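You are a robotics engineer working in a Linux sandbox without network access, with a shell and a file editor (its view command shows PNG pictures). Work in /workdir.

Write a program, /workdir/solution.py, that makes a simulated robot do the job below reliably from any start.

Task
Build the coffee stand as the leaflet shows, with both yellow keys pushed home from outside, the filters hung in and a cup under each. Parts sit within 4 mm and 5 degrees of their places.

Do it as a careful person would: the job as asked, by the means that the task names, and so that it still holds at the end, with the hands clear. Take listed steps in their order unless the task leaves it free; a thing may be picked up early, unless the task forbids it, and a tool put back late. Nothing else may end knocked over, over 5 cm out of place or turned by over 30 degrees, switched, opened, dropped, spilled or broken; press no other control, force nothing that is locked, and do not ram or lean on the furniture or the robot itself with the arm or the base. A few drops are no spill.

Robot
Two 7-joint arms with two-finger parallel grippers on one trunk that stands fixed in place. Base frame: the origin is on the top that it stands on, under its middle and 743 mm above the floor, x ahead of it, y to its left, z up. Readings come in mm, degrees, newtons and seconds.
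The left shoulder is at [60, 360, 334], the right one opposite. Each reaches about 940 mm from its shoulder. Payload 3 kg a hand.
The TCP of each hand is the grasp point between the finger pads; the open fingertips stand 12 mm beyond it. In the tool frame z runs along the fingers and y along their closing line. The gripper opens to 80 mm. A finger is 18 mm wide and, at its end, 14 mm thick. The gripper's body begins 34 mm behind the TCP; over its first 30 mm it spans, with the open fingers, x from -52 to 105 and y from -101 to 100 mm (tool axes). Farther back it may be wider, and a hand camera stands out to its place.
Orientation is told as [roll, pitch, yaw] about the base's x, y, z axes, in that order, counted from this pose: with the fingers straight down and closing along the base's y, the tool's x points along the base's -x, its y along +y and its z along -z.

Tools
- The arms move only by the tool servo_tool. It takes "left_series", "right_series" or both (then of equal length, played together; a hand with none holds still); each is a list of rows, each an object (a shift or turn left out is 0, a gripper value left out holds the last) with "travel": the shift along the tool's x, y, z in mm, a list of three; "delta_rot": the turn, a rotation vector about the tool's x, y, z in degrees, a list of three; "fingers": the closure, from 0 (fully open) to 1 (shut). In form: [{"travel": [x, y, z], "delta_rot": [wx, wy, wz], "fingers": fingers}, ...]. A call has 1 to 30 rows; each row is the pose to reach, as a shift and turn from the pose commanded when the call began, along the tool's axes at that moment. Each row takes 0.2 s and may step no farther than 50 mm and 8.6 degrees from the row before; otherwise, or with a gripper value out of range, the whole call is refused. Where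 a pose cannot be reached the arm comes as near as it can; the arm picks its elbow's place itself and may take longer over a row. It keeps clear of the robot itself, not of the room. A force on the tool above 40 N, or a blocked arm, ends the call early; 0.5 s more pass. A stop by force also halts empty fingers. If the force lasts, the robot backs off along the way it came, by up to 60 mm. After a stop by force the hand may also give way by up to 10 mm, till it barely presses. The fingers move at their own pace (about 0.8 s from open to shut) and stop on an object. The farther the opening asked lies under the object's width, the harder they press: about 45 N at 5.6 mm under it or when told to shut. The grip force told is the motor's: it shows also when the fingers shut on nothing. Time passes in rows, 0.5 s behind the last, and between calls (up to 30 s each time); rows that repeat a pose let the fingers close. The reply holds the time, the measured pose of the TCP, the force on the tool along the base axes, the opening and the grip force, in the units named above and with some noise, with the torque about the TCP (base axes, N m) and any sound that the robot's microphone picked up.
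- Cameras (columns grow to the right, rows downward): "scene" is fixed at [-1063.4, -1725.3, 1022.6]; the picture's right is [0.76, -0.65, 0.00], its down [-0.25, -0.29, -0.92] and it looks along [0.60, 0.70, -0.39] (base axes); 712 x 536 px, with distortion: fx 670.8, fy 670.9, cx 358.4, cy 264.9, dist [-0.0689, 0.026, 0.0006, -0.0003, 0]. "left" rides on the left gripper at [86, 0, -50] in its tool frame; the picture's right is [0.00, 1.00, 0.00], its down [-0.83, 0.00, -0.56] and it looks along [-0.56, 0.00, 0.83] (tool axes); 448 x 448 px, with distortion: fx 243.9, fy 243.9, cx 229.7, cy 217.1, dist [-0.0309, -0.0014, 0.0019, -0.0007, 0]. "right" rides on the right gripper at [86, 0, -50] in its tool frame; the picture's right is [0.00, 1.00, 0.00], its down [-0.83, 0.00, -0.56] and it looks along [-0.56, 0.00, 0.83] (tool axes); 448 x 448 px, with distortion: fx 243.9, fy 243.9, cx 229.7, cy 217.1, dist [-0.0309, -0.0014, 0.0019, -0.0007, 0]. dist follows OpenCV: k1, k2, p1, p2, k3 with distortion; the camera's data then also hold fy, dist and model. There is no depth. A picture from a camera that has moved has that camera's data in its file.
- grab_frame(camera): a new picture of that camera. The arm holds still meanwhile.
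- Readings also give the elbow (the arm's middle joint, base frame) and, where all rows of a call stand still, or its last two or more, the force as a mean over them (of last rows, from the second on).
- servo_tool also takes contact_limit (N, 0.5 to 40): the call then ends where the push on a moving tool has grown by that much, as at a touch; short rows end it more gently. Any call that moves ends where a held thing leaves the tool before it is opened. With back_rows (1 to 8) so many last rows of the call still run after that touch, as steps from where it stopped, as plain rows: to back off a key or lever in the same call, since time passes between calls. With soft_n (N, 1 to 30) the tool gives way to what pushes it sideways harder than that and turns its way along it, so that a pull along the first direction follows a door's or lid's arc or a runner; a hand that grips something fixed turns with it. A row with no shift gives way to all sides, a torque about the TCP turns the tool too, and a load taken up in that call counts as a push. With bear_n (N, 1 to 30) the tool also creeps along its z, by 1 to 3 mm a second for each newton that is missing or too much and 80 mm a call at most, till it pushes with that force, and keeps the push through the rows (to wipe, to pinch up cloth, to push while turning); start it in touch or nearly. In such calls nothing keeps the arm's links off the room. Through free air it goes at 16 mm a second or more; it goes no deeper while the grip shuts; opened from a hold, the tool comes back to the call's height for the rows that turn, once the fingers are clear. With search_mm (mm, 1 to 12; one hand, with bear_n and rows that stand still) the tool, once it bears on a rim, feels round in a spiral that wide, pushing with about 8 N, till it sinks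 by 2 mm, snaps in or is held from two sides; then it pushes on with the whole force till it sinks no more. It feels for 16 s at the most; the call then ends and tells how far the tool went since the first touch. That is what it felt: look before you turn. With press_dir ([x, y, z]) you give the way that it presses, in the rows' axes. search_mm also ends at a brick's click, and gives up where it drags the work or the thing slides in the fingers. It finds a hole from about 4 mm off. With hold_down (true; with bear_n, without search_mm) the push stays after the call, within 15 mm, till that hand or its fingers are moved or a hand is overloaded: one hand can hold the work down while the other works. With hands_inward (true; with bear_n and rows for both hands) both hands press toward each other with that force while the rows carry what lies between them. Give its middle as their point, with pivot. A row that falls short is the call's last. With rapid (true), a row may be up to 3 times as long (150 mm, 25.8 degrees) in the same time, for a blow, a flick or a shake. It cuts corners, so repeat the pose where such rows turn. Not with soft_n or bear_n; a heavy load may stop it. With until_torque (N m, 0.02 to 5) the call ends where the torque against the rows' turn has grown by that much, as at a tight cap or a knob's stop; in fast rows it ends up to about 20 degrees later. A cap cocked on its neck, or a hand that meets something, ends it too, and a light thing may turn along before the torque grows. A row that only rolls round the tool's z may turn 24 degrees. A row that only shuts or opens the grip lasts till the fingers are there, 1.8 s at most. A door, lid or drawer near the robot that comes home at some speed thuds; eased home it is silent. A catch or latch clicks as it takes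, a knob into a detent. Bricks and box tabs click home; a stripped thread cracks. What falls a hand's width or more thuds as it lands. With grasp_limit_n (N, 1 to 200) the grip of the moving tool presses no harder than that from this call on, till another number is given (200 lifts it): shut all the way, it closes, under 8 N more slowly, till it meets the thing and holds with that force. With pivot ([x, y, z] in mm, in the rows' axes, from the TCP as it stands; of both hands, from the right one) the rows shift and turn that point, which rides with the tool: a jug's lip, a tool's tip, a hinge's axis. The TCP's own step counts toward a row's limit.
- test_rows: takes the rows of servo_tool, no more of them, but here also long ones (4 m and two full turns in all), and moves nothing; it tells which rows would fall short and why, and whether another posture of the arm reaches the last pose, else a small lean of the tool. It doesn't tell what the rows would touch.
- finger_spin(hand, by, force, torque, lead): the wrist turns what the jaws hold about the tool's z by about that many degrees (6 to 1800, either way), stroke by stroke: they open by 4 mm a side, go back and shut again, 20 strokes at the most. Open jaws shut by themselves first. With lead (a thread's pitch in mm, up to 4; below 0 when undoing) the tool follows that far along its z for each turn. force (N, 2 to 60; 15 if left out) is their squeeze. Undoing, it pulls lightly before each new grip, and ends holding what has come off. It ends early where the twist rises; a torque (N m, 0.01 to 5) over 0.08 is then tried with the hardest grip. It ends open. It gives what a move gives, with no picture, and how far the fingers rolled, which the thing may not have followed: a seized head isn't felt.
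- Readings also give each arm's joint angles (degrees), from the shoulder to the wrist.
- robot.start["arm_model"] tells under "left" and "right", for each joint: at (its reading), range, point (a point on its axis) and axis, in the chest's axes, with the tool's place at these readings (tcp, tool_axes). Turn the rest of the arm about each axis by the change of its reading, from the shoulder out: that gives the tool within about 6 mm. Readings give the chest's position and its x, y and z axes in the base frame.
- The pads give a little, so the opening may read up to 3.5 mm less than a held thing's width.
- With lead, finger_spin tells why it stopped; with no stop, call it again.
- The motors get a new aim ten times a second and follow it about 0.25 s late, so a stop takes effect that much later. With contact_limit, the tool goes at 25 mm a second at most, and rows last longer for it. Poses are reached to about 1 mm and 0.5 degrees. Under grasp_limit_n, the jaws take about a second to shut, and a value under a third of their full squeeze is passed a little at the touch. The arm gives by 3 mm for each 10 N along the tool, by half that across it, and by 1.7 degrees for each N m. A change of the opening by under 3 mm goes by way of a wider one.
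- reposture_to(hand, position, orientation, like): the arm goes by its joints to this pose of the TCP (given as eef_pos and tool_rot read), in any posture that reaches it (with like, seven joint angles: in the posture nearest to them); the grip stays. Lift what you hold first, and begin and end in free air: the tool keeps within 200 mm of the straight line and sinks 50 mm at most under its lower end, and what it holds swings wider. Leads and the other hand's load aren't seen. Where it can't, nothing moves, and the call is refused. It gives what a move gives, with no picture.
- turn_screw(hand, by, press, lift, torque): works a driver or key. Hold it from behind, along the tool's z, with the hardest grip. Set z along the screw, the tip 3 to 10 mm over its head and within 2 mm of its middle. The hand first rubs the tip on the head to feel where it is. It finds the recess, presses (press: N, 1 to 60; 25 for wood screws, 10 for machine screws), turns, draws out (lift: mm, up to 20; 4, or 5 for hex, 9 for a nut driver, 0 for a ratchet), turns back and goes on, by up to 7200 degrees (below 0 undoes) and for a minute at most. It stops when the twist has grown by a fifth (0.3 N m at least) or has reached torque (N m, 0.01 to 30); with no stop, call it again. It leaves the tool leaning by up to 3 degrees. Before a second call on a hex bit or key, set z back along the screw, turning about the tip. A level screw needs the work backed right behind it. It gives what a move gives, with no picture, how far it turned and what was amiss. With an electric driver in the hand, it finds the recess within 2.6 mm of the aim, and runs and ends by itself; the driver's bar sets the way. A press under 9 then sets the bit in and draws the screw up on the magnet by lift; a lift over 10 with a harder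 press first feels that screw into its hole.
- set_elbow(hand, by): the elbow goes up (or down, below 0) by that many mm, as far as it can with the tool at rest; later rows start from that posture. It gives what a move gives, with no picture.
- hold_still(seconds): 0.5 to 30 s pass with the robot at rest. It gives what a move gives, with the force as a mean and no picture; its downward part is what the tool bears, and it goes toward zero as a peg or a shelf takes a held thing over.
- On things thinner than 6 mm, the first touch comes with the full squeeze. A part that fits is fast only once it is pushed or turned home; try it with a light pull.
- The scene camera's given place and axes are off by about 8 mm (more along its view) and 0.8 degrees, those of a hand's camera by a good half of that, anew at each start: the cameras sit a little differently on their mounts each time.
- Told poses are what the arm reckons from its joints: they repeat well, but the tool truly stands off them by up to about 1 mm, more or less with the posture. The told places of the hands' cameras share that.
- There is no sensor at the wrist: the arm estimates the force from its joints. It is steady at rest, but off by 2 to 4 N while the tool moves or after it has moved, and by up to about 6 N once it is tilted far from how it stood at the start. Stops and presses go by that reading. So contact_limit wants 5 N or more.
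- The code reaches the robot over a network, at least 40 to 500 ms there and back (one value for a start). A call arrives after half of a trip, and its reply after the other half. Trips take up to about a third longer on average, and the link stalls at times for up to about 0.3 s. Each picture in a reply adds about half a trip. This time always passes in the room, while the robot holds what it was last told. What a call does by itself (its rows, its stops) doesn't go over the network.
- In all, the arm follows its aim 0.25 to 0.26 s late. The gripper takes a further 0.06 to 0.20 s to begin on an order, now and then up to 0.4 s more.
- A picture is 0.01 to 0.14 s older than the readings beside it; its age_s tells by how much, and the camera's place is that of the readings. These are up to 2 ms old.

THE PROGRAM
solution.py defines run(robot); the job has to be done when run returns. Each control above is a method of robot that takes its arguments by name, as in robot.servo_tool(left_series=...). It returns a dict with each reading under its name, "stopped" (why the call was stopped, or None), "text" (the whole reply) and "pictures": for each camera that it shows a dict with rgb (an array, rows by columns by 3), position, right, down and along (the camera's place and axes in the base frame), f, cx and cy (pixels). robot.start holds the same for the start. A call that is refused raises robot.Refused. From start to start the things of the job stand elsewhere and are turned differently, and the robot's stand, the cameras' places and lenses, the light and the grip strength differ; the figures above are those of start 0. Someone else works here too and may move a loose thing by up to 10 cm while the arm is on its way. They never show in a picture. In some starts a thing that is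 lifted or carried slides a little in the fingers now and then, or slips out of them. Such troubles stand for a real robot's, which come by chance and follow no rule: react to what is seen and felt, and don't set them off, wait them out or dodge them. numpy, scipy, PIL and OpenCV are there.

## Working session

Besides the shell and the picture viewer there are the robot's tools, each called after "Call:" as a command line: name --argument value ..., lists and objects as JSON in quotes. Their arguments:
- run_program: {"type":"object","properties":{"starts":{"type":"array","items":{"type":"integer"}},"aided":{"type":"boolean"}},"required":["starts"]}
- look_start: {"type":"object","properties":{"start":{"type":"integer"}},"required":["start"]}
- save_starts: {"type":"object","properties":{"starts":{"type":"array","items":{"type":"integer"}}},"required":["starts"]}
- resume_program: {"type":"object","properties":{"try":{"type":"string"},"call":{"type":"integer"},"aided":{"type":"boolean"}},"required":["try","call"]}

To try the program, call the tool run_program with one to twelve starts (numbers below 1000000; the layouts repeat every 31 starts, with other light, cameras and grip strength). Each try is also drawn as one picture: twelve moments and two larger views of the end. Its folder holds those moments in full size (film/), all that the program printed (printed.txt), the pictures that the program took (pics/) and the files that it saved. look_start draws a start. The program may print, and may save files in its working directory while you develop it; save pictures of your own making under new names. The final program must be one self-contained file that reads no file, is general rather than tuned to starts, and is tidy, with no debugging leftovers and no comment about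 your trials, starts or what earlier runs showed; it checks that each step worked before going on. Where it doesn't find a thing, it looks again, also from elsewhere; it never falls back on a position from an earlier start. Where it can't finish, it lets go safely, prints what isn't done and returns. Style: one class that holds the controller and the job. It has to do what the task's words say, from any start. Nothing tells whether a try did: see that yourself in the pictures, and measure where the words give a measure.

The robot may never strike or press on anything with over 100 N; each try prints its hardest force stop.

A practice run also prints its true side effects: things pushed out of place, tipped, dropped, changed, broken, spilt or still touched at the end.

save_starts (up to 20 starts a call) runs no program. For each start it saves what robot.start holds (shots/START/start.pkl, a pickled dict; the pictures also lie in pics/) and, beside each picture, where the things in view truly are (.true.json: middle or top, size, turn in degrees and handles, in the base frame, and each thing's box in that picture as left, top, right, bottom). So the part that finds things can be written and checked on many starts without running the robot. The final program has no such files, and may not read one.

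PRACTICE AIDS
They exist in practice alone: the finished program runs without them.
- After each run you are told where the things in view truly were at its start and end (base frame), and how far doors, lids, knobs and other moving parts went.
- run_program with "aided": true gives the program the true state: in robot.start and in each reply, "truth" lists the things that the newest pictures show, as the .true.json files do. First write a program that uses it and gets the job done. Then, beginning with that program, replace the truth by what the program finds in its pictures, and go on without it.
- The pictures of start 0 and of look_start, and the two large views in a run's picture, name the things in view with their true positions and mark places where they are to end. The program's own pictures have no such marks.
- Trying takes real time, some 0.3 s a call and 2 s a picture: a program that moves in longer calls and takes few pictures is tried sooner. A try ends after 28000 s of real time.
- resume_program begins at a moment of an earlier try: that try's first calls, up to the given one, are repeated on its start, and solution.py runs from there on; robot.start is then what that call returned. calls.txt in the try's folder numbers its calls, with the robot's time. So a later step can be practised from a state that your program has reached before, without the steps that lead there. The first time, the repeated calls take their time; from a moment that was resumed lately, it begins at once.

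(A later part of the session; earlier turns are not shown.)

```bash
cd /workdir && cat src/85_hands* src/80_look*
```

```text
    # ------------------------------------------------------------- taking and setting down

    def reach_in(self, hand, tool, opening, width, beyond=0):
        """Comes in to a pose by feel and shuts the fingers there; backs off if they don't find that width."""
        try:
            self.glide(hand, tool @ shift(z=-40), 80)
            if self.feel(hand, tool @ shift(z=beyond)) > 3 + beyond:
                raise Setback('the hand met something on its way in')
            self.set_fingers(hand, 0)
            if abs(self.opening(hand) + 1 - width) > max(3, width / 14):
                raise Setback('the fingers did not find what they were to hold')
        except Setback:
            self.back_off(hand, opening, tool)
            raise

    def back_off(self, hand, opening, tool):
        """Opens the fingers, and draws the hand back from a pose."""
        self.set_fingers(hand, opening)
        if gap(self.tool(hand), tool)[0] < 20:
            self.slide(hand, self.tool(hand) @ shift(z=-25), 40)
        self.slide(hand, tool @ shift(z=-HOVER))

    def take(self, move):
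        """Looks at a thing from close by and closes the fingers on it; tells whether it still lay as planned."""
        hand, thing, chosen = move.hand, move.thing, move.grasp
        self.go(hand, move.taking(), chosen.opening)
        planned, views = thing.pose, [self.look(hand)]
        if thing.kind == 'filter':
            views += self.glance(hand, (0, 45, 0))
        thing.sure = self.confirm(thing, views)
        tool = thing.pose @ chosen.pose
        if not thing.sure or np.any(np.greater(gap(planned @ chosen.pose, tool), (7, 7))):
            return False
        thing.sure = False
        self.reach_in(hand, tool, chosen.opening, chosen.width, 3 if thing.kind == 'base' else 0)
        for other in self.all('filter'):
            other.sure &= other is not thing and distance_to([thing], points_of(other), 3).min() > 2.5 or bool(other.seat)
        thing.in_hand, thing.seat, thing.checked = inverse(chosen.pose), None, False
        self.held[hand], self.grip[hand] = thing, self.opening(hand)
        return True

    def lift(self, move):
        hand, start = move.hand, self.tool(move.hand)
        try:
            self.feel(hand, moved(start, move.way[0]), 25)
        finally:
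            self.slide(hand, moved(start, move.way[-1]), 80)

    def check_hold(self, hand):
        """Sees how the held thing sits in the fingers; returns the view."""
        thing, view = self.held[hand], self.look(hand)
        freedom, tool = GRIPPED if thing.kind == 'filter' else HELD, self.tool(hand)
        expected = thing.pose  #DEV
        self.confirm(thing, [view], SLID if thing.kind == 'key' else freedom)
        if thing.match < LOOKS[thing.kind].least + 0.1 and thing.seen > 30:
            best = copy.copy(thing)
            for swing in range(-60, 61, 12):
                thing.pose = tool @ turn('y', swing) @ thing.in_hand
                self.refit(thing, [view], freedom, 14)
                best = copy.copy(thing) if thing.match > max(best.match + 0.05, LOOKS[thing.kind].least + 0.1) else best
            thing.pose, thing.match = best.pose, best.match
            self.note('!! in-hand search', round(float(best.match), 2), np.round(gap(best.pose, expected), 1))  #DEV
        thing.in_hand = inverse(tool) @ thing.pose
        return view

    def bring(self, hand, placed):
        """The tool's pose that puts the held thing at a pose."""
        return placed @ inverse(self.held[hand].in_hand)

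    def release(self, hand, opening):
        self.held[hand] = None
        self.back_off(hand, opening, self.tool(hand))

    def press(self, hand, direction, force, **options):
        """Pushes along a direction with a force for a moment."""
        along = (direction @ self.tool(hand)[:3, :3]).tolist()
        self.act('servo_tool', **{hand + '_series': [{}] * 5}, bear_n=force, press_dir=along, **options)

    def aim(self, move):
        """Looks at the held thing and at the stand; returns the pose that the thing is to reach."""
        view = self.check_hold(move.hand)
        if np.any(np.greater(gap(inverse(move.thing.in_hand), move.grasp.pose), (14, 14))):
            raise Setback(f'the {move.thing.kind} has slid in the fingers')
        if move.goal.place is None:
            return move.goal.pose
        stand = self.stand_seen([view], STEPS[:4] if move.thing.kind == 'key' else ('base', 'board'))
        if stand is None:
            raise Setback('the stand is not where it was')
        return stand @ move.goal.place

    def short_of(self, hand, placed, direction):
        """How far the held thing still has to go along a direction."""
        return (self.middle(part(self.held[hand].kind, placed)) - self.middle(self.held[hand])) @ direction

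    def plug(self, hand, placed):
        """Feels a tenon into its mortise, or the board onto its tenons, and pushes it home."""
        entry = TENON if self.held[hand].kind == 'upright' else 38
        for attempt, offset in enumerate(((0, 0), (2.2, 0), (-2.2, 0), (0, 2.2), (0, -2.2), (4.4, 0), (-4.4, 0), (0, 0))):
            aimed = moved(placed, self.stand()[:3, :2] @ offset)
            if attempt:
                self.slide(hand, self.bring(hand, moved(aimed, (self.short_of(hand, placed, -UP) + 5) * UP)), 15)
            self.feel(hand, self.bring(hand, moved(aimed, -3 * UP)), 10)
            self.note('plug short', offset, self.short_of(hand, placed, -UP))  #DEV
            if self.short_of(hand, placed, -UP) < entry - 6:
                break
        else:
            self.press(hand, -UP, 15, search_mm=8)
        self.press(hand, -UP, 20)
        if self.short_of(hand, placed, -UP) > 3.5:
            self.press(hand, -UP, 25, search_mm=3)
        self.note('plug short after press', self.short_of(hand, placed, -UP), (self.held[hand].pose - placed)[:3, 3])  #DEV
        if self.short_of(hand, placed, -UP) > 3.5:
            raise Setback(f'the {self.held[hand].kind} does not go home')

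    def thread(self, hand, placed, out):
        """Feels for the board with a key's shank, and slides the key along it into the tenon.

        A key that sticks on its way is let go for a moment, so that it can settle.
        """
        self.feel(hand, self.bring(hand, moved(placed, out - 5 * UP)), 6)
        level = self.held[hand].pose[2, 3] - placed[2, 3] + 0.5
        self.slide(hand, self.bring(hand, moved(placed, out + level * UP)))
        home = self.bring(hand, moved(placed, level * UP))
        short = self.feel(hand, home, 9)
        self.note('key level', level, 'short', short)  #DEV
        if 6 < short < 20:
            self.set_fingers(hand, 21)
            self.set_fingers(hand, 0)
            short = self.feel(hand, home, 9)
            self.note('key short again', short)  #DEV
        if short > 12:
            raise Setback('the key does not go in')

    def lay(self, hand, placed):
        """Lowers the held thing till it rests."""
        short = self.feel(hand, self.bring(hand, moved(placed, -5 * UP)), 6) - 5
        self.note('down short', short)  #DEV
        if short > 8:
            raise Setback(f'something is in the way of the {self.held[hand].kind}')

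    def set_down(self, move):
        """Brings the held thing to its goal, lets go, and sees how it stands."""
        hand, thing, goal = move.hand, move.thing, move.goal
        self.go(hand, move.setting)
        above, near = goal.way
        placed, start = self.aim(move), self.tool(hand)
        try:
            self.glide(hand, self.bring(hand, moved(placed, above)), 60)
            self.glide(hand, self.bring(hand, moved(placed, near)), 60)
            if goal.place is not None:
                placed = self.aim(move)
                self.glide(hand, self.bring(hand, moved(placed, near)), 60)
            if goal.place is None or thing.kind in ('cup', 'filter'):
                self.lay(hand, placed)
            elif thing.kind == 'key':
                self.thread(hand, placed, near * [1, 1, 0])
            else:
                self.plug(hand, placed)
        except Setback:
            if self.held[hand] and self.short_of(hand, moved(placed, near), unit(near)) > 2:
                self.slide(hand, moved(self.tool(hand), self.short_of(hand, moved(placed, near), unit(near)) * unit(near)), 30)
            self.slide(hand, start, 60)
            raise
        self.release(hand, move.grasp.opening)
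        views = [self.look(hand)]
        if goal.place is None:
            thing.pose, thing.shifts = goal.after, thing.shifts + 1
            thing.sure = self.confirm(thing, views) and plain(thing)
        else:
            thing.seat, thing.pose = goal, placed
            thing.sure = self.sits(thing, views)
        self.note('set', thing.kind, thing.sure, np.round(gap(thing.pose, placed), 1))  #DEV

    def change_plan(self, move, goals):
        """A new move for the thing in the hand, as it is held now: to one of the goals, or else to a rest."""
        held = Record(**{**vars(move.grasp), 'pose': inverse(move.thing.in_hand)})
        pickup = Record(thing=move.thing, hand=move.hand, grasp=held, blockers=[], cost=0, taking=lambda: True)
        for count in (45, 400):
            if again := next(self.moves([pickup], goals, self.besides(move.thing)), None) or self.detour(
                    move.thing, [pickup], self.rests(move.thing, count=count)):
                return again
        return None

    def put_away(self, hand):
        """Lowers the held thing, just as it is held, over the clearest spot near by, and lets go."""
        thing, tool = self.held[hand], self.tool(hand)
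        load, others = points_of(thing), self.besides(thing)
        offsets = lattice(*[np.arange(-200, 201, 40)] * 2, [-load[:, 2].min()])
        tools = np.array([moved(tool, offset) for offset in offsets])
        rooms = self.room(self.spread([pose(o) for o in offsets], load), others, 60, -99) + self.hand_room(tools, 80, others, -99)
        on_top = np.linalg.norm(self.middle(thing)[:2] + offsets[:, None, :2] - self.top, axis=2).min(1) < 20
        reached = self.solve(hand, tools, np.tile(self.joints(hand), (len(tools), 1)), pull=0, rounds=20)[1]
        best = np.argmax(rooms + 100 * on_top + 50 * reached - np.linalg.norm(offsets[:, :2], axis=1) / 20)
        self.feel(hand, moved(tool, offsets[best] * [1, 1, 0]), 10)
        self.feel(hand, moved(self.tool(hand), (offsets[best, 2] - 20) * UP), 8)
        self.release(hand, 80)
        thing.sure = False

    def deliver(self, move):
        """Sets the held thing down; where that fails, it tries again, and then looks for a rest."""
        hand, goal = move.hand, move.goal
        for attempt in range(5):
            try:
                return self.set_down(move)
            except Setback as setback:
                if not self.held[hand]:
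                    raise
                self.note('SETBACK holding', setback)  #DEV
            again = attempt < 2 and self.all('base')[0].sure and (goal.final or goal.place is not None)
            self.failures += [(hand, move.thing.kind, move.grasp.pose)] * (attempt == 2)
            if not (move := self.change_plan(move, [goal] if again else [])):
                break
        self.put_away(hand)
        raise Setback('a thing could not be set down where it should be')

    def shift_base(self, move):
        """Carries the base just over the table to its site."""
        hand, base, start, site = move.hand, move.thing, move.thing.pose, self.site
        self.sited = False
        try:
            self.slide(hand, moved(self.tool(hand), 9 * UP), 15)
            for share in np.linspace(0, 1, int(gap(start, site)[0] / 120) + 2)[1:]:
                if self.slide(hand, self.bring(hand, moved(blend(start, site, share), 9 * UP)), 22):
                    raise Setback('the base was stopped on its way')
            self.feel(hand, self.bring(hand, moved(site, -2 * UP)), 12)
            self.sited = True
        finally:
            self.release(hand, move.grasp.opening)
            base.pose, self.site = pose(base.pose[:3, 3] * [1, 1, 0]) @ turn('z', heading(base.pose)), None

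    def pinch(self, move):
        """Squeezes a key's head against its tenon; the fingers' opening tells that it is home."""
        hand, key, chosen = move.hand, move.thing, move.grasp
        self.go(hand, move.taking(), chosen.opening)
        stand = self.stand_seen([self.look(hand)], STEPS[:4])
        if stand is None:
            raise Setback('the stand is not where it was')
        tool, key.sure = stand @ key.seat.place @ chosen.pose, False
        self.reach_in(hand, tool, chosen.opening, chosen.width)
        key.sure = key.checked = self.opening(hand) < chosen.width + 1.2
        self.back_off(hand, chosen.opening, tool)
        if not key.checked:
            raise Setback('the key does not go home')

    def perform(self, move):
        thing = move.thing
        self.note('MOVE', thing.kind, move.hand, *(('to', move.goal.side, move.goal.final, move.goal.pose[:3, 3]) if move.goal else ['pinch']), 'cost', round(move.cost, 1), 'w', move.grasp.width)  #DEV
        try:
            if move.goal is None:
                self.pinch(move)
            elif not self.take(move):
                self.note('replan')  #DEV
            elif thing.kind == 'base':
                self.shift_base(move)
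            else:
                if thing.kind == 'rack' and self.rack_home is None:
                    self.rack_home = thing.pose
                self.lift(move)
                self.deliver(move)
        except Setback:
            self.failures.append((move.hand, thing.kind, move.grasp.pose))
            raise

    # ---------------------------------------------------------------------- looking around

    def survey(self):
        """Views of the whole table, taken from above all that may stand on it."""
        known, views = self.things, []
        self.things = known + [part('clutter', np.eye(4))]
        try:
            for hand, eye, pitch, yaw in SURVEY:
                tool = pose(eye) @ turn('yz', pitch, yaw) @ DOWN @ pose(-MOUNT[:3, 3])
                postures, costs = self.postures(hand, [tool])
                with contextlib.suppress(Setback):
                    self.go(hand, postures[0, 0], 80)
                    views.append(self.look(hand))
        finally:
            self.things = known
        return views

    def inspect(self, point, distance=300):
        """Yields views of a point from sides that are open, each from another direction."""
        eyes = [pose(point) @ turn('zyz', roll, slant, around) @ DOWN @ shift(z=-distance)
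                for slant, step in ((8, 120), (25, 45), (42, 45)) for around in range(0, 360, step)
                for roll in range(0, 360, 60)]
        tools = np.array([eye @ inverse(MOUNT) for eye in eyes])
        tools = tools[(tools[:, 2, 2] < -0.7) & (self.hand_room(tools, 80, self.things) > 14)]
        options = []
        for hand in HANDS if len(tools) else ():
            postures, costs = (each[:, 0] for each in self.postures(hand, tools))
            fine = (costs < np.inf) & (self.arm_room(hand, postures, self.things, PARKED) > 15)
            for tool, posture, cost in zip(tools[fine], postures[fine], costs[fine]):
                eye = (tool @ MOUNT)[:3, 3]
                hidden = distance_to(self.things, np.linspace(point, eye, 30)[6:], 15).min() < 12
                options.append(Record(hand=hand, posture=posture, way=unit(eye - point), cost=cost + 4 * hidden))
        for _ in range(min(len(options), 9)):
            options.sort(key=lambda o: -o.cost - 0.5 * np.abs(o.posture - self.joints(o.hand)).max())
            best = options.pop()
            try:
                self.go(best.hand, best.posture, 80)
            except Setback:
                continue
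            yield self.look(best.hand)
            for option in options:
                option.cost += 4 * ramp(option.way @ best.way, 0.8, 0.98)

    def glance(self, hand, offset):
        """A view from a little to the side of where the hand is, if there is room for that."""
        here, things = self.tool(hand), self.besides(self.held[hand])
        tools = np.array([here @ pose(np.multiply(offset, side)) for side in SIDES])
        postures, reached = self.solve(hand, tools, np.tile(self.joints(hand), (2, 1)), pull=0, rounds=12)
        rooms = reached * np.minimum(self.hand_room(tools, self.opening(hand), things), self.arm_room(hand, postures, things))
        if rooms.max() < 10:
            return []
        self.slide(hand, tools[np.argmax(rooms)])
        view = self.look(hand)
        self.slide(hand, here)
        return [view]

    def confirm(self, thing, views, freedom=None, spread=8):
        """Refits a thing to the views; tells whether they show it near where it was thought to be."""
        freedom, before = LOOKS[thing.kind].freedom if freedom is None else freedom, thing.pose
        self.fit([thing], views, freedom, (2, 2, 2))
        best, thing.pose = copy.copy(thing), before
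        self.refit(thing, views, freedom, spread)
        if thing.match > best.match + 0.04:
            best = copy.copy(thing)
        for guess in self.handle_guesses(best, views) if thing.kind == 'cup' and before[2, 2] > 0.9 else ():
            if gap(guess, best.pose)[1] > 6:
                thing.pose = guess
                self.fit([thing], views, freedom, (3, 2, 2))
                best = copy.copy(thing) if merit(thing) > merit(best) + 8 else best
        self.note('confirm', thing.kind, round(float(best.match), 2), int(best.seen), np.round(gap(before, best.pose), 1))  #DEV
        shown = best.match >= LOOKS[thing.kind].least
        thing.pose, thing.match, thing.seen = best.pose if shown else before, best.match, best.seen
        return shown

    def stand_seen(self, views, kinds=('base', 'board')):
        """The stand's pose as the views show it, which evens out the arm's own error; None if it has moved."""
        frame = [t for t in self.things if t.kind in kinds and (t.seat or t.kind == 'base')]
        known, stand = [thing.pose for thing in frame], self.stand()
        self.fit(frame, views, FIRM, joined=True)
        change = frame[0].pose @ inverse(known[0])
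        for thing, placed in zip(frame, known):
            thing.pose = placed
        seen = sum(thing.seen for thing in frame)
        self.note('stand', [(t.kind[:2], round(float(t.match), 2), int(t.seen)) for t in frame], (change @ stand - stand)[:2, 3], round(gap(change, np.eye(4))[1], 1))  #DEV
        if seen > 60 and sum(thing.match * (thing.seen + 15) for thing in frame) < 0.3 * seen:
            self.all('base')[0].sure = False
            return None
        self.all('base')[0].sure &= bool(gap(change @ stand, stand)[0] < 2.5)
        return change @ stand if seen > 30 else stand

    def sits(self, thing, views):
        """Whether the views show a part in its seat; roughly will do where it is brought home by feel."""
        stand = self.stand_seen(views)
        seat = thing.pose = (self.stand() if stand is None else stand) @ thing.seat.place
        loose_key = thing.kind == 'key' and not thing.checked
        shown = self.confirm(thing, views, FREE, 12 if loose_key else 4)
        distance, angle = np.linalg.norm(self.middle(thing) - self.middle(part(thing.kind, seat))), gap(thing.pose, seat)[1]
        self.note('sits', thing.kind, shown, round(distance, 1), round(angle, 1))  #DEV
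        by_feel = loose_key or thing.kind in ('upright', 'board') or not thing.seat.final
        fine = shown and distance < (16 if loose_key else 7 if by_feel else 3.5) and angle < (10 if by_feel else 4.5)
        if fine or not shown:
            thing.pose = self.stand() @ thing.seat.place
        return fine

    def stays(self, thing, views):
        """Whether the views clearly show a thing about where it was thought to be."""
        if thing.seat:
            return self.sits(thing, views) and thing.seen > 50
        return self.confirm(thing, views, spread=14) and plain(thing) and self.credible(thing, views)

    def recognise(self, thing, views, area):
        """Whether the views show a thing where it was, or else anywhere in an area; it is put there."""
        if self.stays(thing, views):
            return True
        seat, self.things = thing.seat, self.besides(thing)
        found = [thing] if seat and plain(thing) else self.detect(thing.kind, views, 1, area, fallen=True)
        self.things.append(thing)
        for again in found:
            thing.pose, thing.match = again.pose, again.match
            if seat and np.any(np.greater(gap(thing.pose, self.stand() @ seat.place), (3.5, 4.5))):
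                thing.seat = None
        return bool(found) or bool(seat and self.has_colour(thing, views))

    def seek(self, thing):
        """Finds a thing that may have moved, from more and more sides; if not, it is forgotten. Returns the views."""
        place, before, views = self.middle(thing), thing.pose, []
        thing.sure, thing.checked, shown = True, False, False
        for distance, reach in ((300, 190), (430, 400)):
            views += itertools.islice(self.inspect(place, distance), 3)
            thing.pose = before
            if shown := self.recognise(thing, views, [(x - reach, x + reach) for x in place[:2]]):
                break
        if shown and np.linalg.norm(self.middle(thing) - place) > 150:
            views += itertools.islice(self.inspect(self.middle(thing)), 2)
            shown = self.recognise(thing, views, [(x - 120, x + 120) for x in self.middle(thing)[:2]])
        self.note('seek', thing.kind, shown, self.middle(thing), thing.pose[2, :3], round(float(thing.match), 2), bool(thing.seat))  #DEV
        if not shown:
            self.things = self.besides(thing)
        elif thing.kind == 'base':
            thing.pose = thing.pose @ turn('z', 180 * (gap(thing.pose, before)[1] > 90))
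            self.sited &= gap(thing.pose, before)[0] < 25
            for inside in (t for t in self.things if t.seat):
                inside.pose = self.stand() @ inside.seat.place
        return views

    def make_sure(self):
        """Looks for all the things that may have moved."""
        views = []
        for thing in sorted(self.found(), key=lambda t: (t.kind != 'base', bool(t.seat), t.match)):
            if not thing.sure:
                thing.sure = True
                if thing.kind == 'base' or not (views and self.stays(thing, views)):
                    views = self.seek(thing)

    def take_stock(self):
        """Looks over the whole table for the things that aren't known yet, and then into its nooks."""
        views = self.survey()
        if not self.table_tint:
            self.calibrate(views)
        for fallen, kind in itertools.product((False, True), LOOKS):
            self.things += self.detect(kind, views, self.missing(kind), fallen=fallen) if self.missing(kind) else []
        nooks = self.chart_table(views)
        self.note('stock', [(t.kind, self.middle(t).round(), round(float(t.match), 2)) for t in self.found()], nooks)  #DEV
        for kind in filter(self.missing, LOOKS):
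            hints = self.spots(LOOKS[kind].colour, views, TABLE) if kind in ('key', 'filter') else []
            hints = [hint for hint in hints if distance_to(self.all(kind), hint[None], 20)[0] > 15]
            for place in hints[:2] + nooks:
                if self.missing(kind):
                    self.note('look around', kind, place)  #DEV
                    near = list(itertools.islice(self.inspect(place), 3))
                    self.things += self.detect(kind, near, self.missing(kind), [(x - 190, x + 190) for x in place[:2]], True)
```

```bash
cd /workdir && cat src/30_fit* src/50_arm* src/70_move*
```

```text
    # ------------------------------------------------------------------------- pictures

    def tool(self, hand):
        return pose(self.state[hand + '_eef_pos']) @ turn('xyz', *self.state[hand + '_tool_rot']) @ DOWN

    def make_view(self, hand, picture):
        rgb = np.ascontiguousarray(picture['rgb'])
        shade = cv2.cvtColor(rgb.astype(np.float32), cv2.COLOR_RGB2YCrCb) * np.float32([1, 2.5, 2.5])
        shade *= 100 / max(float(np.median(shade[:280, :, 0])), 30)
        return Record(hand=hand, tool=self.tool(hand), opening=self.state[hand + '_opening'], rgb=rgb,
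                      shade=cv2.GaussianBlur(shade, (0, 0), 0.6), wobble=np.zeros(6), free=None, colours=None,
                      focal=np.array([picture['f'], picture.get('fy', picture['f'])]),
                      centre=np.array([picture['cx'], picture['cy']]),
                      lens=np.array(picture.get('dist', np.zeros(5)), float))

    def camera(self, view):
        return view.tool @ self.mount[view.hand] @ twist(view.wobble)

    @staticmethod
    def pixels(view, local):
        """Where points, given in the camera's frame, show in the picture."""
        x, y = np.clip(local[:, :2] / np.maximum(local[:, 2:], 1), -2, 2).T
        k1, k2, p1, p2, k3 = view.lens
        square = x * x + y * y
        scale = 1 + square * (k1 + square * (k2 + square * k3))
        bent = np.c_[x * scale + 2 * p1 * x * y + p2 * (square + 2 * x * x),
                     y * scale + 2 * p2 * x * y + p1 * (square + 2 * y * y)]
        return np.where(local[:, 2:] > 1, bent * view.focal + view.centre, -1e4)

    def project(self, view, points):
        return self.pixels(view, carry(inverse(self.camera(view)), points))

    def rays(self, view, pixels):
        matrix = np.r_[np.c_[np.diag(view.focal), view.centre], [[0, 0, 1]]]
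        flat = cv2.undistortPoints(np.array(pixels, float).reshape(-1, 1, 2), matrix, view.lens)[:, 0]
        return unit(np.c_[flat, np.ones(len(flat))]) @ self.camera(view)[:3, :3].T

    @staticmethod
    def sample(image, pixels):
        """The picture's values at pixels of any array shape."""
        flat = pixels.reshape(-1, 2).astype(np.float32)
        grid = np.resize(flat, (len(flat) // 1024 + 1, 1024, 2))
        values = cv2.remap(image, grid, None, cv2.INTER_LINEAR)
        return values.reshape(-1, *image.shape[2:])[:len(flat)].reshape(*pixels.shape[:-1], *image.shape[2:])

    def in_picture(self, view, pixels):
        """Which pixels lie within the picture and clear of the gripper."""
        if view.free is None:
            view.free = np.zeros(view.rgb.shape[:2], np.uint8)
            view.free[4:-4, 4:-4] = 1
            body, _, _, _, *fingers = hand_solids(view.opening)
            pieces = [corners(box((-20, y, -50), (20, y + 30, -33))) for y in range(-105, 105, 30)]
            pieces += [np.r_[corners(a), corners(b)] for a, b in zip(fingers, fingers[1:])
                       if a.frame[1, 3] * b.frame[1, 3] > 0]
            for piece in pieces:
                spots = self.pixels(view, carry(inverse(self.mount[view.hand]), piece))
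                hull = cv2.convexHull(spots.round().astype(np.int32))
                cv2.fillConvexPoly(view.free, hull, 0)
                cv2.polylines(view.free, [hull], True, 0, 9)
        column, row = np.clip(pixels.round().astype(int), 0, np.array(view.free.shape[::-1]) - 1).T
        return view.free[row, column] > 0

    def in_sight(self, view, points, things):
        """Which points are neither out of the picture nor behind one of the things."""
        seen = self.in_picture(view, self.project(view, points))
        rays = self.camera(view)[:3, 3] - points[seen]
        steps = np.r_[1.5, 3, 5, 7, np.arange(10, 60, 4), np.arange(60, 330, 7)]
        within = steps < np.linalg.norm(rays, axis=1)[:, None] - 10
        probes = points[seen][:, None] + unit(rays)[:, None] * steps[:, None]
        hit = np.zeros(within.shape, bool)
        limit = np.broadcast_to(np.where(steps < 10, -0.4, np.where(steps < 60, 0.0, 1.5)), within.shape)
        hit[within] = distance_to(things, probes[within], 2.0) < limit[within]
        seen[seen] = ~hit.any(1)
        return seen

    # -------------------------------------------------------------- fitting shapes to edges

    def visible_edges(self, thing, view, others):
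        """A thing's edge points and directions, in its own frame, a few pixels apart in a view."""
        eye = carry(inverse(thing.pose), self.camera(view)[:3, 3])
        points, directions = outline(SHAPES[thing.kind], eye)
        spacing = 0.5 * view.focal[0] / np.linalg.norm(points - eye, axis=1)
        apart = 5 if thing.kind in ('base', 'board', 'rack', 'leaflet') else 3
        keep = np.diff(np.cumsum(spacing) // apart, prepend=0) > 0
        points, directions = points[keep], directions[keep]
        lengthwise = np.abs((unit(points - eye) * directions).sum(1)) > 0.93
        seen = self.in_sight(view, carry(thing.pose, points), [thing] + others) & ~lengthwise
        return points[seen], directions[seen]

    def edge_profiles(self, view, local, directions, reach):
        """The picture's slope across each modelled edge, and how a shift in space moves that edge."""
        spots = self.pixels(view, local)
        along = unit(self.pixels(view, local + 0.5 * directions) - spots)
        across = along[:, ::-1] * [1, -1]
        steps = np.arange(-reach - 1, reach + 1.01, 0.5)
        grid = (spots[:, None, None] + steps[:, None, None] * across[:, None, None]
                + np.array([-1.2, 0, 1.2])[:, None] * along[:, None, None])
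        profile = self.sample(view.shade, grid).mean(2)
        gradient = np.c_[across, -(across * local[:, :2]).sum(1) / local[:, 2]] * view.focal[0] / local[:, 2:]
        return np.linalg.norm(profile[:, 2:] - profile[:, :-2], axis=2), gradient

    def match_edges(self, view, local, directions, reach):
        """How far across each modelled edge the picture's edge lies, with weight and gradient."""
        slope, gradient = self.edge_profiles(view, local, directions, reach)
        before, middle, after = slope[:, :-2], slope[:, 1:-1], slope[:, 2:]
        steps = np.arange(-reach, reach + 0.01, 0.5)
        peaks = (middle >= after) & (middle > before)
        best = np.arange(len(local)), np.argmax(peaks * middle * np.exp(-0.5 * (steps / reach) ** 2), 1)
        bend = np.maximum(2 * middle[best] - before[best] - after[best], 1e-6)
        error = np.where(peaks[best], steps[best[1]] + 0.25 * (after[best] - before[best]) / bend, 0)
        return error, peaks[best] * ramp(middle[best], 2, 10), gradient

    def pivot(self, thing):
        """The frame in which a thing's freedom is told: the tool that holds it, else its middle."""
        holder = self.holder(thing)
        return self.tool(holder) if holder else pose(carry(thing.pose, SHAPES[thing.kind].points.mean(0)))

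    def holder(self, thing):
        return next((hand for hand in HANDS if self.held[hand] is thing), None)

    @staticmethod
    def leverage(pivot, camera, local, gradient):
        """How shifts and turns in the pivot's frame move edges that are given in a camera's frame."""
        between = inverse(pivot) @ camera
        push = gradient @ between[:3, :3].T
        return np.c_[push, np.cross(carry(between, local), push)]

    def snap(self, thing, views, freedom, spread):
        """Tries many small moves of a thing, some `spread` mm wide, and makes the one that fits best."""
        body, pivot, reach, profiles, rows = SHAPES[thing.kind], self.pivot(thing), 14, [], []
        for view in views:
            points, directions = self.visible_edges(thing, view, self.besides(thing))
            if len(points):
                camera = self.camera(view)
                seen_at = inverse(camera) @ thing.pose
                local = carry(seen_at, points)
                slope, gradient = self.edge_profiles(view, local, directions @ seen_at[:3, :3].T, reach)
                peaks = (slope[:, 1:-1] >= slope[:, 2:]) & (slope[:, 1:-1] > slope[:, :-2])
                profiles.append(peaks * ramp(slope[:, 1:-1], 2, 16))
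                rows.append(self.leverage(pivot, camera, local, gradient))
        if not rows:
            return
        profiles, rows = np.vstack(profiles).astype(np.float32), np.vstack(rows)
        scale = freedom * np.repeat([1, 1 / np.linalg.norm(body.points.std(0))], 3)
        chance, best = np.random.default_rng(0), np.zeros((1, 6))
        for share, blur in ((0.6, 2.5), (0.35, 2), (0.2, 1.5), (0.1, 1.5), (0.05, 1.5)):
            smooth = cv2.GaussianBlur(profiles, (13, 1), blur)
            smooth[:, [0, -1]] = 0
            steps = np.r_[best, best[chance.integers(len(best), size=600)]
                          + chance.normal(0, share * spread, (600, 6)) * scale]
            columns = np.clip(2 * (steps @ rows.T + reach) + 0.5, 0, 4 * reach).astype(int)
            best = steps[np.argsort(-smooth[np.arange(len(rows)), columns].sum(1))[:8]]
        thing.pose = pivot @ twist(best[0]) @ inverse(pivot) @ thing.pose

    def refit(self, thing, views, freedom, spread=8):
        """Finds a thing's exact pose from a rough one."""
        self.snap(thing, views, freedom, spread)
        self.snap(thing, views, freedom, spread / 2)
        self.fit([thing], views, freedom, (2, 2, 2))

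    def besides(self, *things):
        return [other for other in self.things if all(other is not thing for thing in things)]

    def fit(self, things, views, freedom=FLAT, reaches=(6, 4, 3, 2, 2), joined=False, calibrate=False):
        """Moves the things till their edges lie on those in the views, and rates the result.

        `freedom` tells, from 0 to 1, how free each shift and turn is; `joined` things move as one.
        With `calibrate`, the cameras' mounts are fitted too, with the finger pads as marks on the tool.
        """
        count = len(things)
        total = 6 * (count + 2 + len(views))
        stiffness = np.r_[np.tile(np.repeat([0.02, 5.0], 3) / (freedom + 1e-6) ** 2, count),
                          np.tile([0.01] * 3 + [1e4] * 3 if calibrate else [1e12] * 6, 2),
                          np.tile([3.0] * 3 + [4e5] * 3 if len(views) > 1 else [1e12] * 6, len(views))]
        slots = [0] * count if joined else list(range(count))
        pivots, gone = [self.pivot(things[slot]) for slot in slots], np.zeros(total)
        for stage, reach in enumerate(reaches):
            if stage % 3 == 0:
                edges = {(i, k): self.visible_edges(thing, view, self.besides(thing))
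                         for i, view in enumerate(views) for k, thing in enumerate(things)}
            normal, pull, tally = np.diag(stiffness), -stiffness * gone, np.zeros((count, 2))
            for i, view in enumerate(views):
                camera = self.camera(view)
                mount_at = 6 * (count + HANDS.index(view.hand)) + np.arange(6)
                targets = [(k, inverse(camera) @ thing.pose, *edges[i, k]) for k, thing in enumerate(things)]
                if calibrate:
                    targets.append((None, inverse(self.mount[view.hand]), *pad_edges(view.opening)[:2]))
                for k, seen_at, points, directions in targets:
                    if not len(points):
                        continue
                    local = carry(seen_at, points)
                    error, strength, gradient = self.match_edges(view, local, directions @ seen_at[:3, :3].T, reach)
                    weight = strength / (1 + (error / (0.15 + reach / 4)) ** 2)
                    rows, at = -np.c_[gradient, np.cross(local, gradient)], mount_at
                    if k is not None:
                        rows = np.c_[rows, rows, self.leverage(pivots[k], camera, local, gradient)]
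                        at = np.r_[at, 6 * (count + 2 + i) + np.arange(6), 6 * slots[k] + np.arange(6)]
                        tally[k] += (strength * (np.abs(error) < np.maximum(1, 220 / local[:, 2]))).sum(), len(error)
                    normal[np.ix_(at, at)] += rows.T @ (rows * weight[:, None])
                    pull[at] += rows.T @ (weight * error)
            steps = np.linalg.solve(normal, pull).reshape(-1, 6)
            gone += steps.ravel()
            for thing, pivot, step, (matched, seen) in zip(things, pivots, steps[slots], tally):
                thing.pose = pivot @ twist(step) @ inverse(pivot) @ thing.pose
                thing.match, thing.seen = matched / (seen + 15), seen
            for hand, step in zip(HANDS, steps[count:]):
                self.mount[hand] = self.mount[hand] @ twist(step * calibrate)
            for view, step in zip(views, steps[count + 2:]):
                view.wobble = view.wobble + step
        for view in views:
            view.wobble = np.zeros(6)

    def find_pads(self, hand, views):
        """Sets a camera's place on its hand from where the finger pads show."""
        dark = np.log(np.median([cv2.GaussianBlur(v.rgb.max(2), (0, 0), 1) for v in views], axis=0) + 5)
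        points, _, away = pad_edges(views[0].opening)
        outside, inside = (carry(inverse(MOUNT), points + s * away) for s in (1.2, -1.2))
        offset = np.zeros(3)
        for spread, step in (((16, 16, 26), 2.0), ((2, 2, 4), 0.5)):
            grid = np.array(list(itertools.product(*[np.arange(-s, s + 0.1, step) for s in spread]))) + offset
            off, on = (self.sample(dark.astype(np.float32), self.pixels(
                views[0], (side - grid[:, None]).reshape(-1, 3))).reshape(len(grid), -1)
                for side in (outside, inside))
            offset = grid[np.argmax(np.clip(off - on, -0.5, 0.5).mean(1))]
        self.mount[hand] = MOUNT @ pose(offset)


    # ------------------------------------------------------------- the arms' reach and room

    def arm_model(self, hand):
        model = self.state['arm_model'][hand]
        chest = pose(self.state['chest position'], np.transpose(self.state['chest axes']))
        axes = unit(np.array(model['axis']) @ chest[:3, :3].T)
        tool = chest @ pose(model['tcp'], Rotation.from_matrix(np.transpose(model['tool_axes'])).as_matrix())
        limits = np.radians(model['range']).T
        limits[1, 3] -= np.radians(5)       # folded farther, the arm is too near to itself
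        return Record(at=np.radians(model['at']), limits=limits, tool=tool, axes=axes,
                      points=carry(chest, model['point']), cross=np.cross(np.eye(3), axes[:, None]))

    def joints(self, hand):
        return np.radians(self.state[hand + '_joint angles'])

    def forward(self, hand, angles):
        """For each row of joint angles: the tool's pose, and each joint's place and axis."""
        arm, angles = self.arms[hand], np.atleast_2d(angles)
        spin, origin, points, axes = np.tile(np.eye(3), (len(angles), 1, 1)), 0, [], []
        for change, point, axis, cross in zip((angles - arm.at).T[..., None, None], arm.points, arm.axes, arm.cross):
            points.append(spin @ point + origin)
            axes.append(spin @ axis)
            spin = spin @ (np.eye(3) + np.sin(change) * cross + (1 - np.cos(change)) * (cross @ cross))
            origin = points[-1] - spin @ point
        tools = np.tile(np.eye(4), (len(angles), 1, 1))
        tools[:, :3, :3], tools[:, :3, 3] = spin @ arm.tool[:3, :3], spin @ arm.tool[:3, 3] + origin
        return tools, np.stack(points, 1), np.stack(axes, 1)

    def solve(self, hand, targets, angles, pull=0.15, rounds=45):
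        """Joint angles for the targets, sought from the given ones, and which targets they reach."""
        low, high = self.arms[hand].limits + np.radians([[4], [-4]])
        for remaining in range(rounds, 0, -1):
            tools, points, axes = self.forward(hand, angles)
            spin = Rotation.from_matrix(targets[:, :3, :3] @ tools[:, :3, :3].transpose(0, 2, 1)).as_rotvec()
            error = np.c_[(targets - tools)[:, :3, 3] / 300, spin][..., None]
            columns = np.concatenate([np.cross(axes, tools[:, None, :3, 3] - points) / 300, axes], 2)
            rows = columns.transpose(0, 2, 1)
            away = np.maximum(low + 0.4 - angles, 0) - np.maximum(angles - high + 0.4, 0)
            drift = (pull * (remaining > 6) * ((REST - angles) * EASE + 4 * away))[..., None]
            step = (drift + columns @ np.linalg.solve(rows @ columns + 1e-3 * np.eye(6), error - rows @ drift))[..., 0]
            angles = np.clip(angles + step / np.maximum(np.abs(step).max(1, keepdims=True) / 0.4, 1), low, high)
        return angles, np.linalg.norm(error, axis=(1, 2)) < 0.002

    def strain(self, hand, angles):
        """How awkward postures are: far from rest, near the joints' ends, or stretched out."""
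        low, high = self.arms[hand].limits
        room = np.minimum(angles - low, high - angles)
        return ((EASE * (angles - REST) ** 2).sum(-1) / 4 + 2 * (ramp(room, 0.4, 0) ** 2).sum(-1)
                + 3 * ramp(angles[..., 3], 0.95, 0.45))

    def postures(self, hand, targets):
        """For each target a few ways to reach it, the easiest first, and how awkward each is."""
        targets, shoulder = np.array(targets), self.arms[hand].points[0]
        angles = np.tile(POSTURE_SEEDS, (len(targets), 1, 1))
        x, y, _ = (targets[:, :3, 3] - 150 * targets[:, :3, 2] - shoulder).T
        angles[..., 0] += self.arms[hand].axes[0, 2] * np.arctan2(y, x)[:, None]
        tried = np.hypot(x, y)[:, None] < np.where(POSTURE_SEEDS[:, 3] > REST[3], 340, 960)
        costs = np.full(tried.shape, np.inf)
        if tried.any():
            angles[tried], reached = self.solve(hand, targets[tried.nonzero()[0]], angles[tried])
            costs[tried] = np.where(reached, self.strain(hand, angles[tried]), np.inf)
        order = np.argsort(costs, axis=1)
        return np.take_along_axis(angles, order[..., None], 1), np.take_along_axis(costs, order, 1)

    def arm_balls(self, hand, angles):
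        """For each posture: the tool's pose, and balls (x, y, z, radius) that cover the arm."""
        tools, points, axes = self.forward(hand, angles)
        shoulder, upper, elbow, wrist = (points[:, i] for i in (1, 2, 3, 4))
        lower = elbow + (wrist - elbow) - axes[:, 4] * ((wrist - elbow) * axes[:, 4]).sum(1, keepdims=True)
        balls = [(shoulder + s * 60 * axes[:, 1], 68) for s in SIDES]
        balls += [(shoulder + t * (upper - shoulder), 64) for t in (0.3, 0.5, 0.7, 0.9)]
        balls += [(elbow + s * 50 * axes[:, 3], 66) for s in SIDES]
        balls += [(lower + t * (wrist - lower), 60) for t in (0.1, 0.3, 0.45)]
        inward = axes[:, 5] * (-1 if hand == 'left' else 1)     # the forearm passes on this side of the wrist
        balls += [(lower + t * (wrist - lower) + 75 * inward, 42) for t in (0.55, 0.7, 0.85)]
        balls += [(wrist + d * inward, 57) for d in (-20, 30, 78)]
        return tools, np.stack([np.c_[centre, np.full(len(centre), radius)] for centre, radius in balls], 1)

    def whole_arm(self, hand, angles):
        """Balls that cover an arm with its hand in one posture."""
        tools, balls = self.arm_balls(hand, angles)
        cover = np.array([(0, -65, -65, 60), (0, 0, -65, 60), (0, 65, -65, 60), (90, 0, -70, 35), (0, 0, -10, 55),
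                          (-25, 25, -140, 65), (0, 0, -200, 55), (0, 0, -255, 50)])
        return np.r_[balls[0], np.c_[carry(tools[0], cover[:, :3]), cover[:, 3]]]

    @staticmethod
    def room(balls, things, reach=40, floor=0):
        """For each row of balls, the least gap between them and the things or the table."""
        points, radii = balls[..., :3].reshape(-1, 3), balls[..., 3].ravel()
        gaps = np.minimum(distance_to(things, points, radii + reach), points[:, 2] - floor) - radii
        return gaps.reshape(len(balls), -1).min(1)

    @staticmethod
    def spread(poses, balls):
        """The balls of a body, once for each of its poses."""
        poses = np.array(poses)
        points = balls[:, :3] @ poses[:, :3, :3].transpose(0, 2, 1) + poses[:, None, :3, 3]
        radii = balls[:, 3] if balls.shape[1] > 3 else np.zeros(len(balls))
        return np.concatenate([points, np.broadcast_to(radii[:, None], (*points.shape[:2], 1))], 2)

    def arm_room(self, hand, angles, things, other=None):
        """For each posture, the least gap between the arm and the things, the robot or the table."""
        tools, balls = self.arm_balls(hand, angles)
        partner = HANDS[hand == 'left']
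        other = self.whole_arm(partner, self.joints(partner) if other is None else other)
        outer = np.concatenate([balls[:, 8:], self.spread(tools, hand_balls(80)[::12])], 1)

        def gaps(first, second):
            apart = np.linalg.norm(first[:, :, None, :3] - second[:, None, :, :3], axis=3)
            return (apart - first[:, :, None, 3] - second[:, None, :, 3]).min((1, 2))
        return np.min([self.room(balls[:, 6:], things), gaps(np.concatenate([balls, outer], 1), other[None]) - 25,
                       gaps(outer[:, 6:], balls[:, :5]) - 5, self.room(outer, self.all('trunk'), 60, -100) - 22], axis=0)

    def path_room(self, hand, start, end, opening):
        """The room along a turn of the joints, evenly, from one posture to another."""
        angles = np.linspace(start, end, int(np.abs(end - start).max() / 0.035) + 2)
        tools, held = self.forward(hand, angles)[0], self.held[hand]
        things = self.besides(held)
        rooms = [self.arm_room(hand, angles, things), self.room(self.spread(tools, hand_balls(opening)), things)]
        if held:
            load = self.spread(tools @ held.in_hand, load_points(held.kind))
            upper = self.arm_balls(hand, angles)[1][:, :8]
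            apart = np.linalg.norm(load[:, ::7, None, :3] - upper[:, None, :, :3], axis=3) - upper[:, None, :, 3]
            rooms += [self.room(load, things), apart.min((1, 2))]
        return np.min(rooms, axis=0), tools[:, :3, 3]

    def route(self, hand, start, goal, opening, margin, roundabout=False):
        """Postures that lead from one to another with a margin of room, or None."""
        ends = [self.path_room(hand, q, q, opening) for q in (start, goal)]
        low, high = self.arms[hand].limits + [[0.12], [-0.12]]

        def clear(first, second):
            rooms, places = self.path_room(hand, first, second, opening)
            needs = [room[0] - 2 + 0.12 * np.linalg.norm(places - place[0], axis=1) for room, place in ends]
            return (rooms >= np.minimum(np.min(needs, axis=0), margin)).all() and places[:, 2].max() < 750

        def sprout(angles, attempt):
            if attempt < 8 or self.chance.random() < 0.4:
                offset = (0, 0, (70, 140, 220, 320)[attempt // 2]) if attempt < 8 else self.chance.normal((0, 0, 90), 80)
                target = moved(self.forward(hand, angles)[0][0], offset)
                return self.solve(hand, target[None], angles[None], pull=0.05, rounds=12)[0][0]
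            aloft = start + self.chance.random(7) * (goal - start) + self.chance.normal(0, 0.35, 7)
            aloft[[1, 3]] = self.chance.normal((-0.2, 1.7), 0.3)
            return angles + self.chance.uniform(0.2, 1) * (aloft - angles)

        def shortened(way):
            farthest = next(i for i in range(len(way) - 1, 0, -1) if i == 1 or clear(way[0], way[i]))
            return [way[farthest]] + (shortened(way[farthest:]) if farthest < len(way) - 1 else [])

        if not roundabout and clear(start, goal):
            return [goal]
        trees = ([[start]], [[goal]])
        for attempt in range(8 * roundabout, 300):
            growing, facing = trees[attempt % 2], trees[1 - attempt % 2]
            branch = growing[0 if attempt < 8 else self.chance.integers(len(growing))]
            tip = np.clip(sprout(branch[-1], attempt), low, high)
            if clear(branch[-1], tip):
                growing.append(branch + [tip])
                for other in sorted(facing, key=lambda way: np.linalg.norm((way[-1] - tip)[:6]))[:3]:
                    if clear(tip, other[-1]):
                        way = (growing[-1] + other[::-1])[::1 if attempt % 2 == 0 else -1]
                        return way[1:] if roundabout else shortened(way)
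        return None

    # ------------------------------------------------------------------- moving the arms

    def act(self, control, **arguments):
        """Calls a control and notes the readings; tells why the call was stopped, or None."""
        self.state = getattr(self.robot, control)(**arguments)
        stopped = self.state['stopped'] or ('it leant on something' if 'leant on' in self.state['text'] else None)
        if stopped and 'left the tool' in stopped:
            self.state = self.robot.hold_still(seconds=1)
            self.ncall += 1  #DEV
        for hand, thing in self.held.items():
            if thing:
                thing.pose = self.tool(hand) @ thing.in_hand
                if self.opening(hand) < self.grip[hand] / 2:
                    self.lose(hand)
        return stopped

    def lose(self, hand):
        """Notes that the held thing has fallen, and that it may have hit others."""
        thing, self.held[hand] = self.held[hand], None
        thing.pose = moved(thing.pose, -max(points_of(thing)[:, 2].min(), 0) * UP)
        for other in self.found():
            other.sure &= bool(distance_to([other], points_of(thing)[::4], 60).min() > 50 or other.kind == 'leaflet')
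        thing.match = 0.0
        self.set_fingers(hand, self.grip[hand])
        raise Setback(f'the {thing.kind} slipped out of the fingers')

    def opening(self, hand):
        return self.state[hand + '_opening']

    def force(self, hand):
        return np.array(self.state[hand + '_contact_force'])

    def slide(self, hand, target, speed=120, **options):
        """Moves the tool straight to a pose; tells why it was stopped on the way, or None."""
        start = self.tool(hand)
        distance, angle = gap(start, target)
        count = int(min(max(5 * distance / speed, angle / 5), 29)) + 1
        steps = [inverse(start) @ blend(start, target, (i + 1) / count) for i in range(count)]
        rows = [dict(travel=step[:3, 3].tolist(),
                     delta_rot=Rotation.from_matrix(step[:3, :3]).as_rotvec(degrees=True).tolist()) for step in steps]
        return self.act('servo_tool', **{hand + '_series': rows}, **options)

    def feel(self, hand, target, limit=7):
        """Moves the tool slowly toward a pose till it touches something; tells how far short it stays."""
        self.slide(hand, target, 25, contact_limit=limit)
        return gap(self.tool(hand), target)[0]

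    def glide(self, hand, target, speed=120):
        """Moves the tool straight to a pose through free air, and makes sure that it gets there."""
        stopped = self.slide(hand, target, speed)
        if stopped or np.any(np.greater(gap(self.tool(hand), target), (5, 3))):
            raise Setback(f'the {hand} arm fell short of its aim')

    def set_fingers(self, hand, opening, **options):
        if abs(opening - self.opening(hand)) > 1:
            self.act('servo_tool', **{hand + '_series': [dict(fingers=1 - opening / 80)]}, **options)

    def swing(self, hand, goal):
        """Turns the joints evenly to a posture, in pieces that keep close to that way; tells whether it got there."""
        start = self.joints(hand)
        for angles in np.linspace(start, goal, int(np.abs(goal - start).max() / 1.0) + 2)[1:]:
            tool = self.forward(hand, angles)[0][0]
            angles_told = Rotation.from_matrix((tool @ DOWN)[:3, :3]).as_euler('xyz', degrees=True)
            try:
                stopped = self.act('reposture_to', hand=hand, position=tool[:3, 3].tolist(),
                                   orientation=angles_told.tolist(), like=np.degrees(angles).tolist())
            except self.robot.Refused:
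                return False
            if stopped and 'left the tool' not in stopped:
                self.rise(hand)
                return False
        return gap(self.tool(hand), tool)[0] < 15

    def rise(self, hand):
        """Draws the tool back or up a little, whichever leaves it more room."""
        tools = [self.tool(hand) @ shift(z=-40), moved(self.tool(hand), 40 * UP)]
        self.feel(hand, tools[np.argmax(self.hand_room(tools, self.opening(hand), self.besides(self.held[hand])))], 15)

    def travel(self, hand, goal):
        """Brings an arm to a posture through free air; where it is stopped, it tries by another way."""
        if np.abs(self.joints(hand) - goal).max() < (0.1 if goal is PARKED else 0.02):
            return
        for attempt in range(4):
            way = next(filter(None, (self.route(hand, self.joints(hand), goal, self.opening(hand), margin, attempt > 0)
                                     for margin in (25, 14, 7))), None)
            if way and all(self.swing(hand, angles) for angles in way):
                return
            self.note('!! no way' if way is None else '!! stopped', hand, np.degrees(self.joints(hand)), np.degrees(goal))  #DEV
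            if way is None and attempt:
                break
            if way is None:
                self.rise(hand)
        raise Setback(f'no free way for the {hand} arm')

    def go(self, hand, goal, opening=None):
        """Brings an arm to a posture, after the other one has got out of its way."""
        self.travel(HANDS[hand == 'left'], PARKED)
        if opening:
            self.set_fingers(hand, opening)
        self.travel(hand, goal)

    def look(self, hand):
        return self.make_view(hand, self.robot.grab_frame(camera=hand)['pictures'][hand])
```

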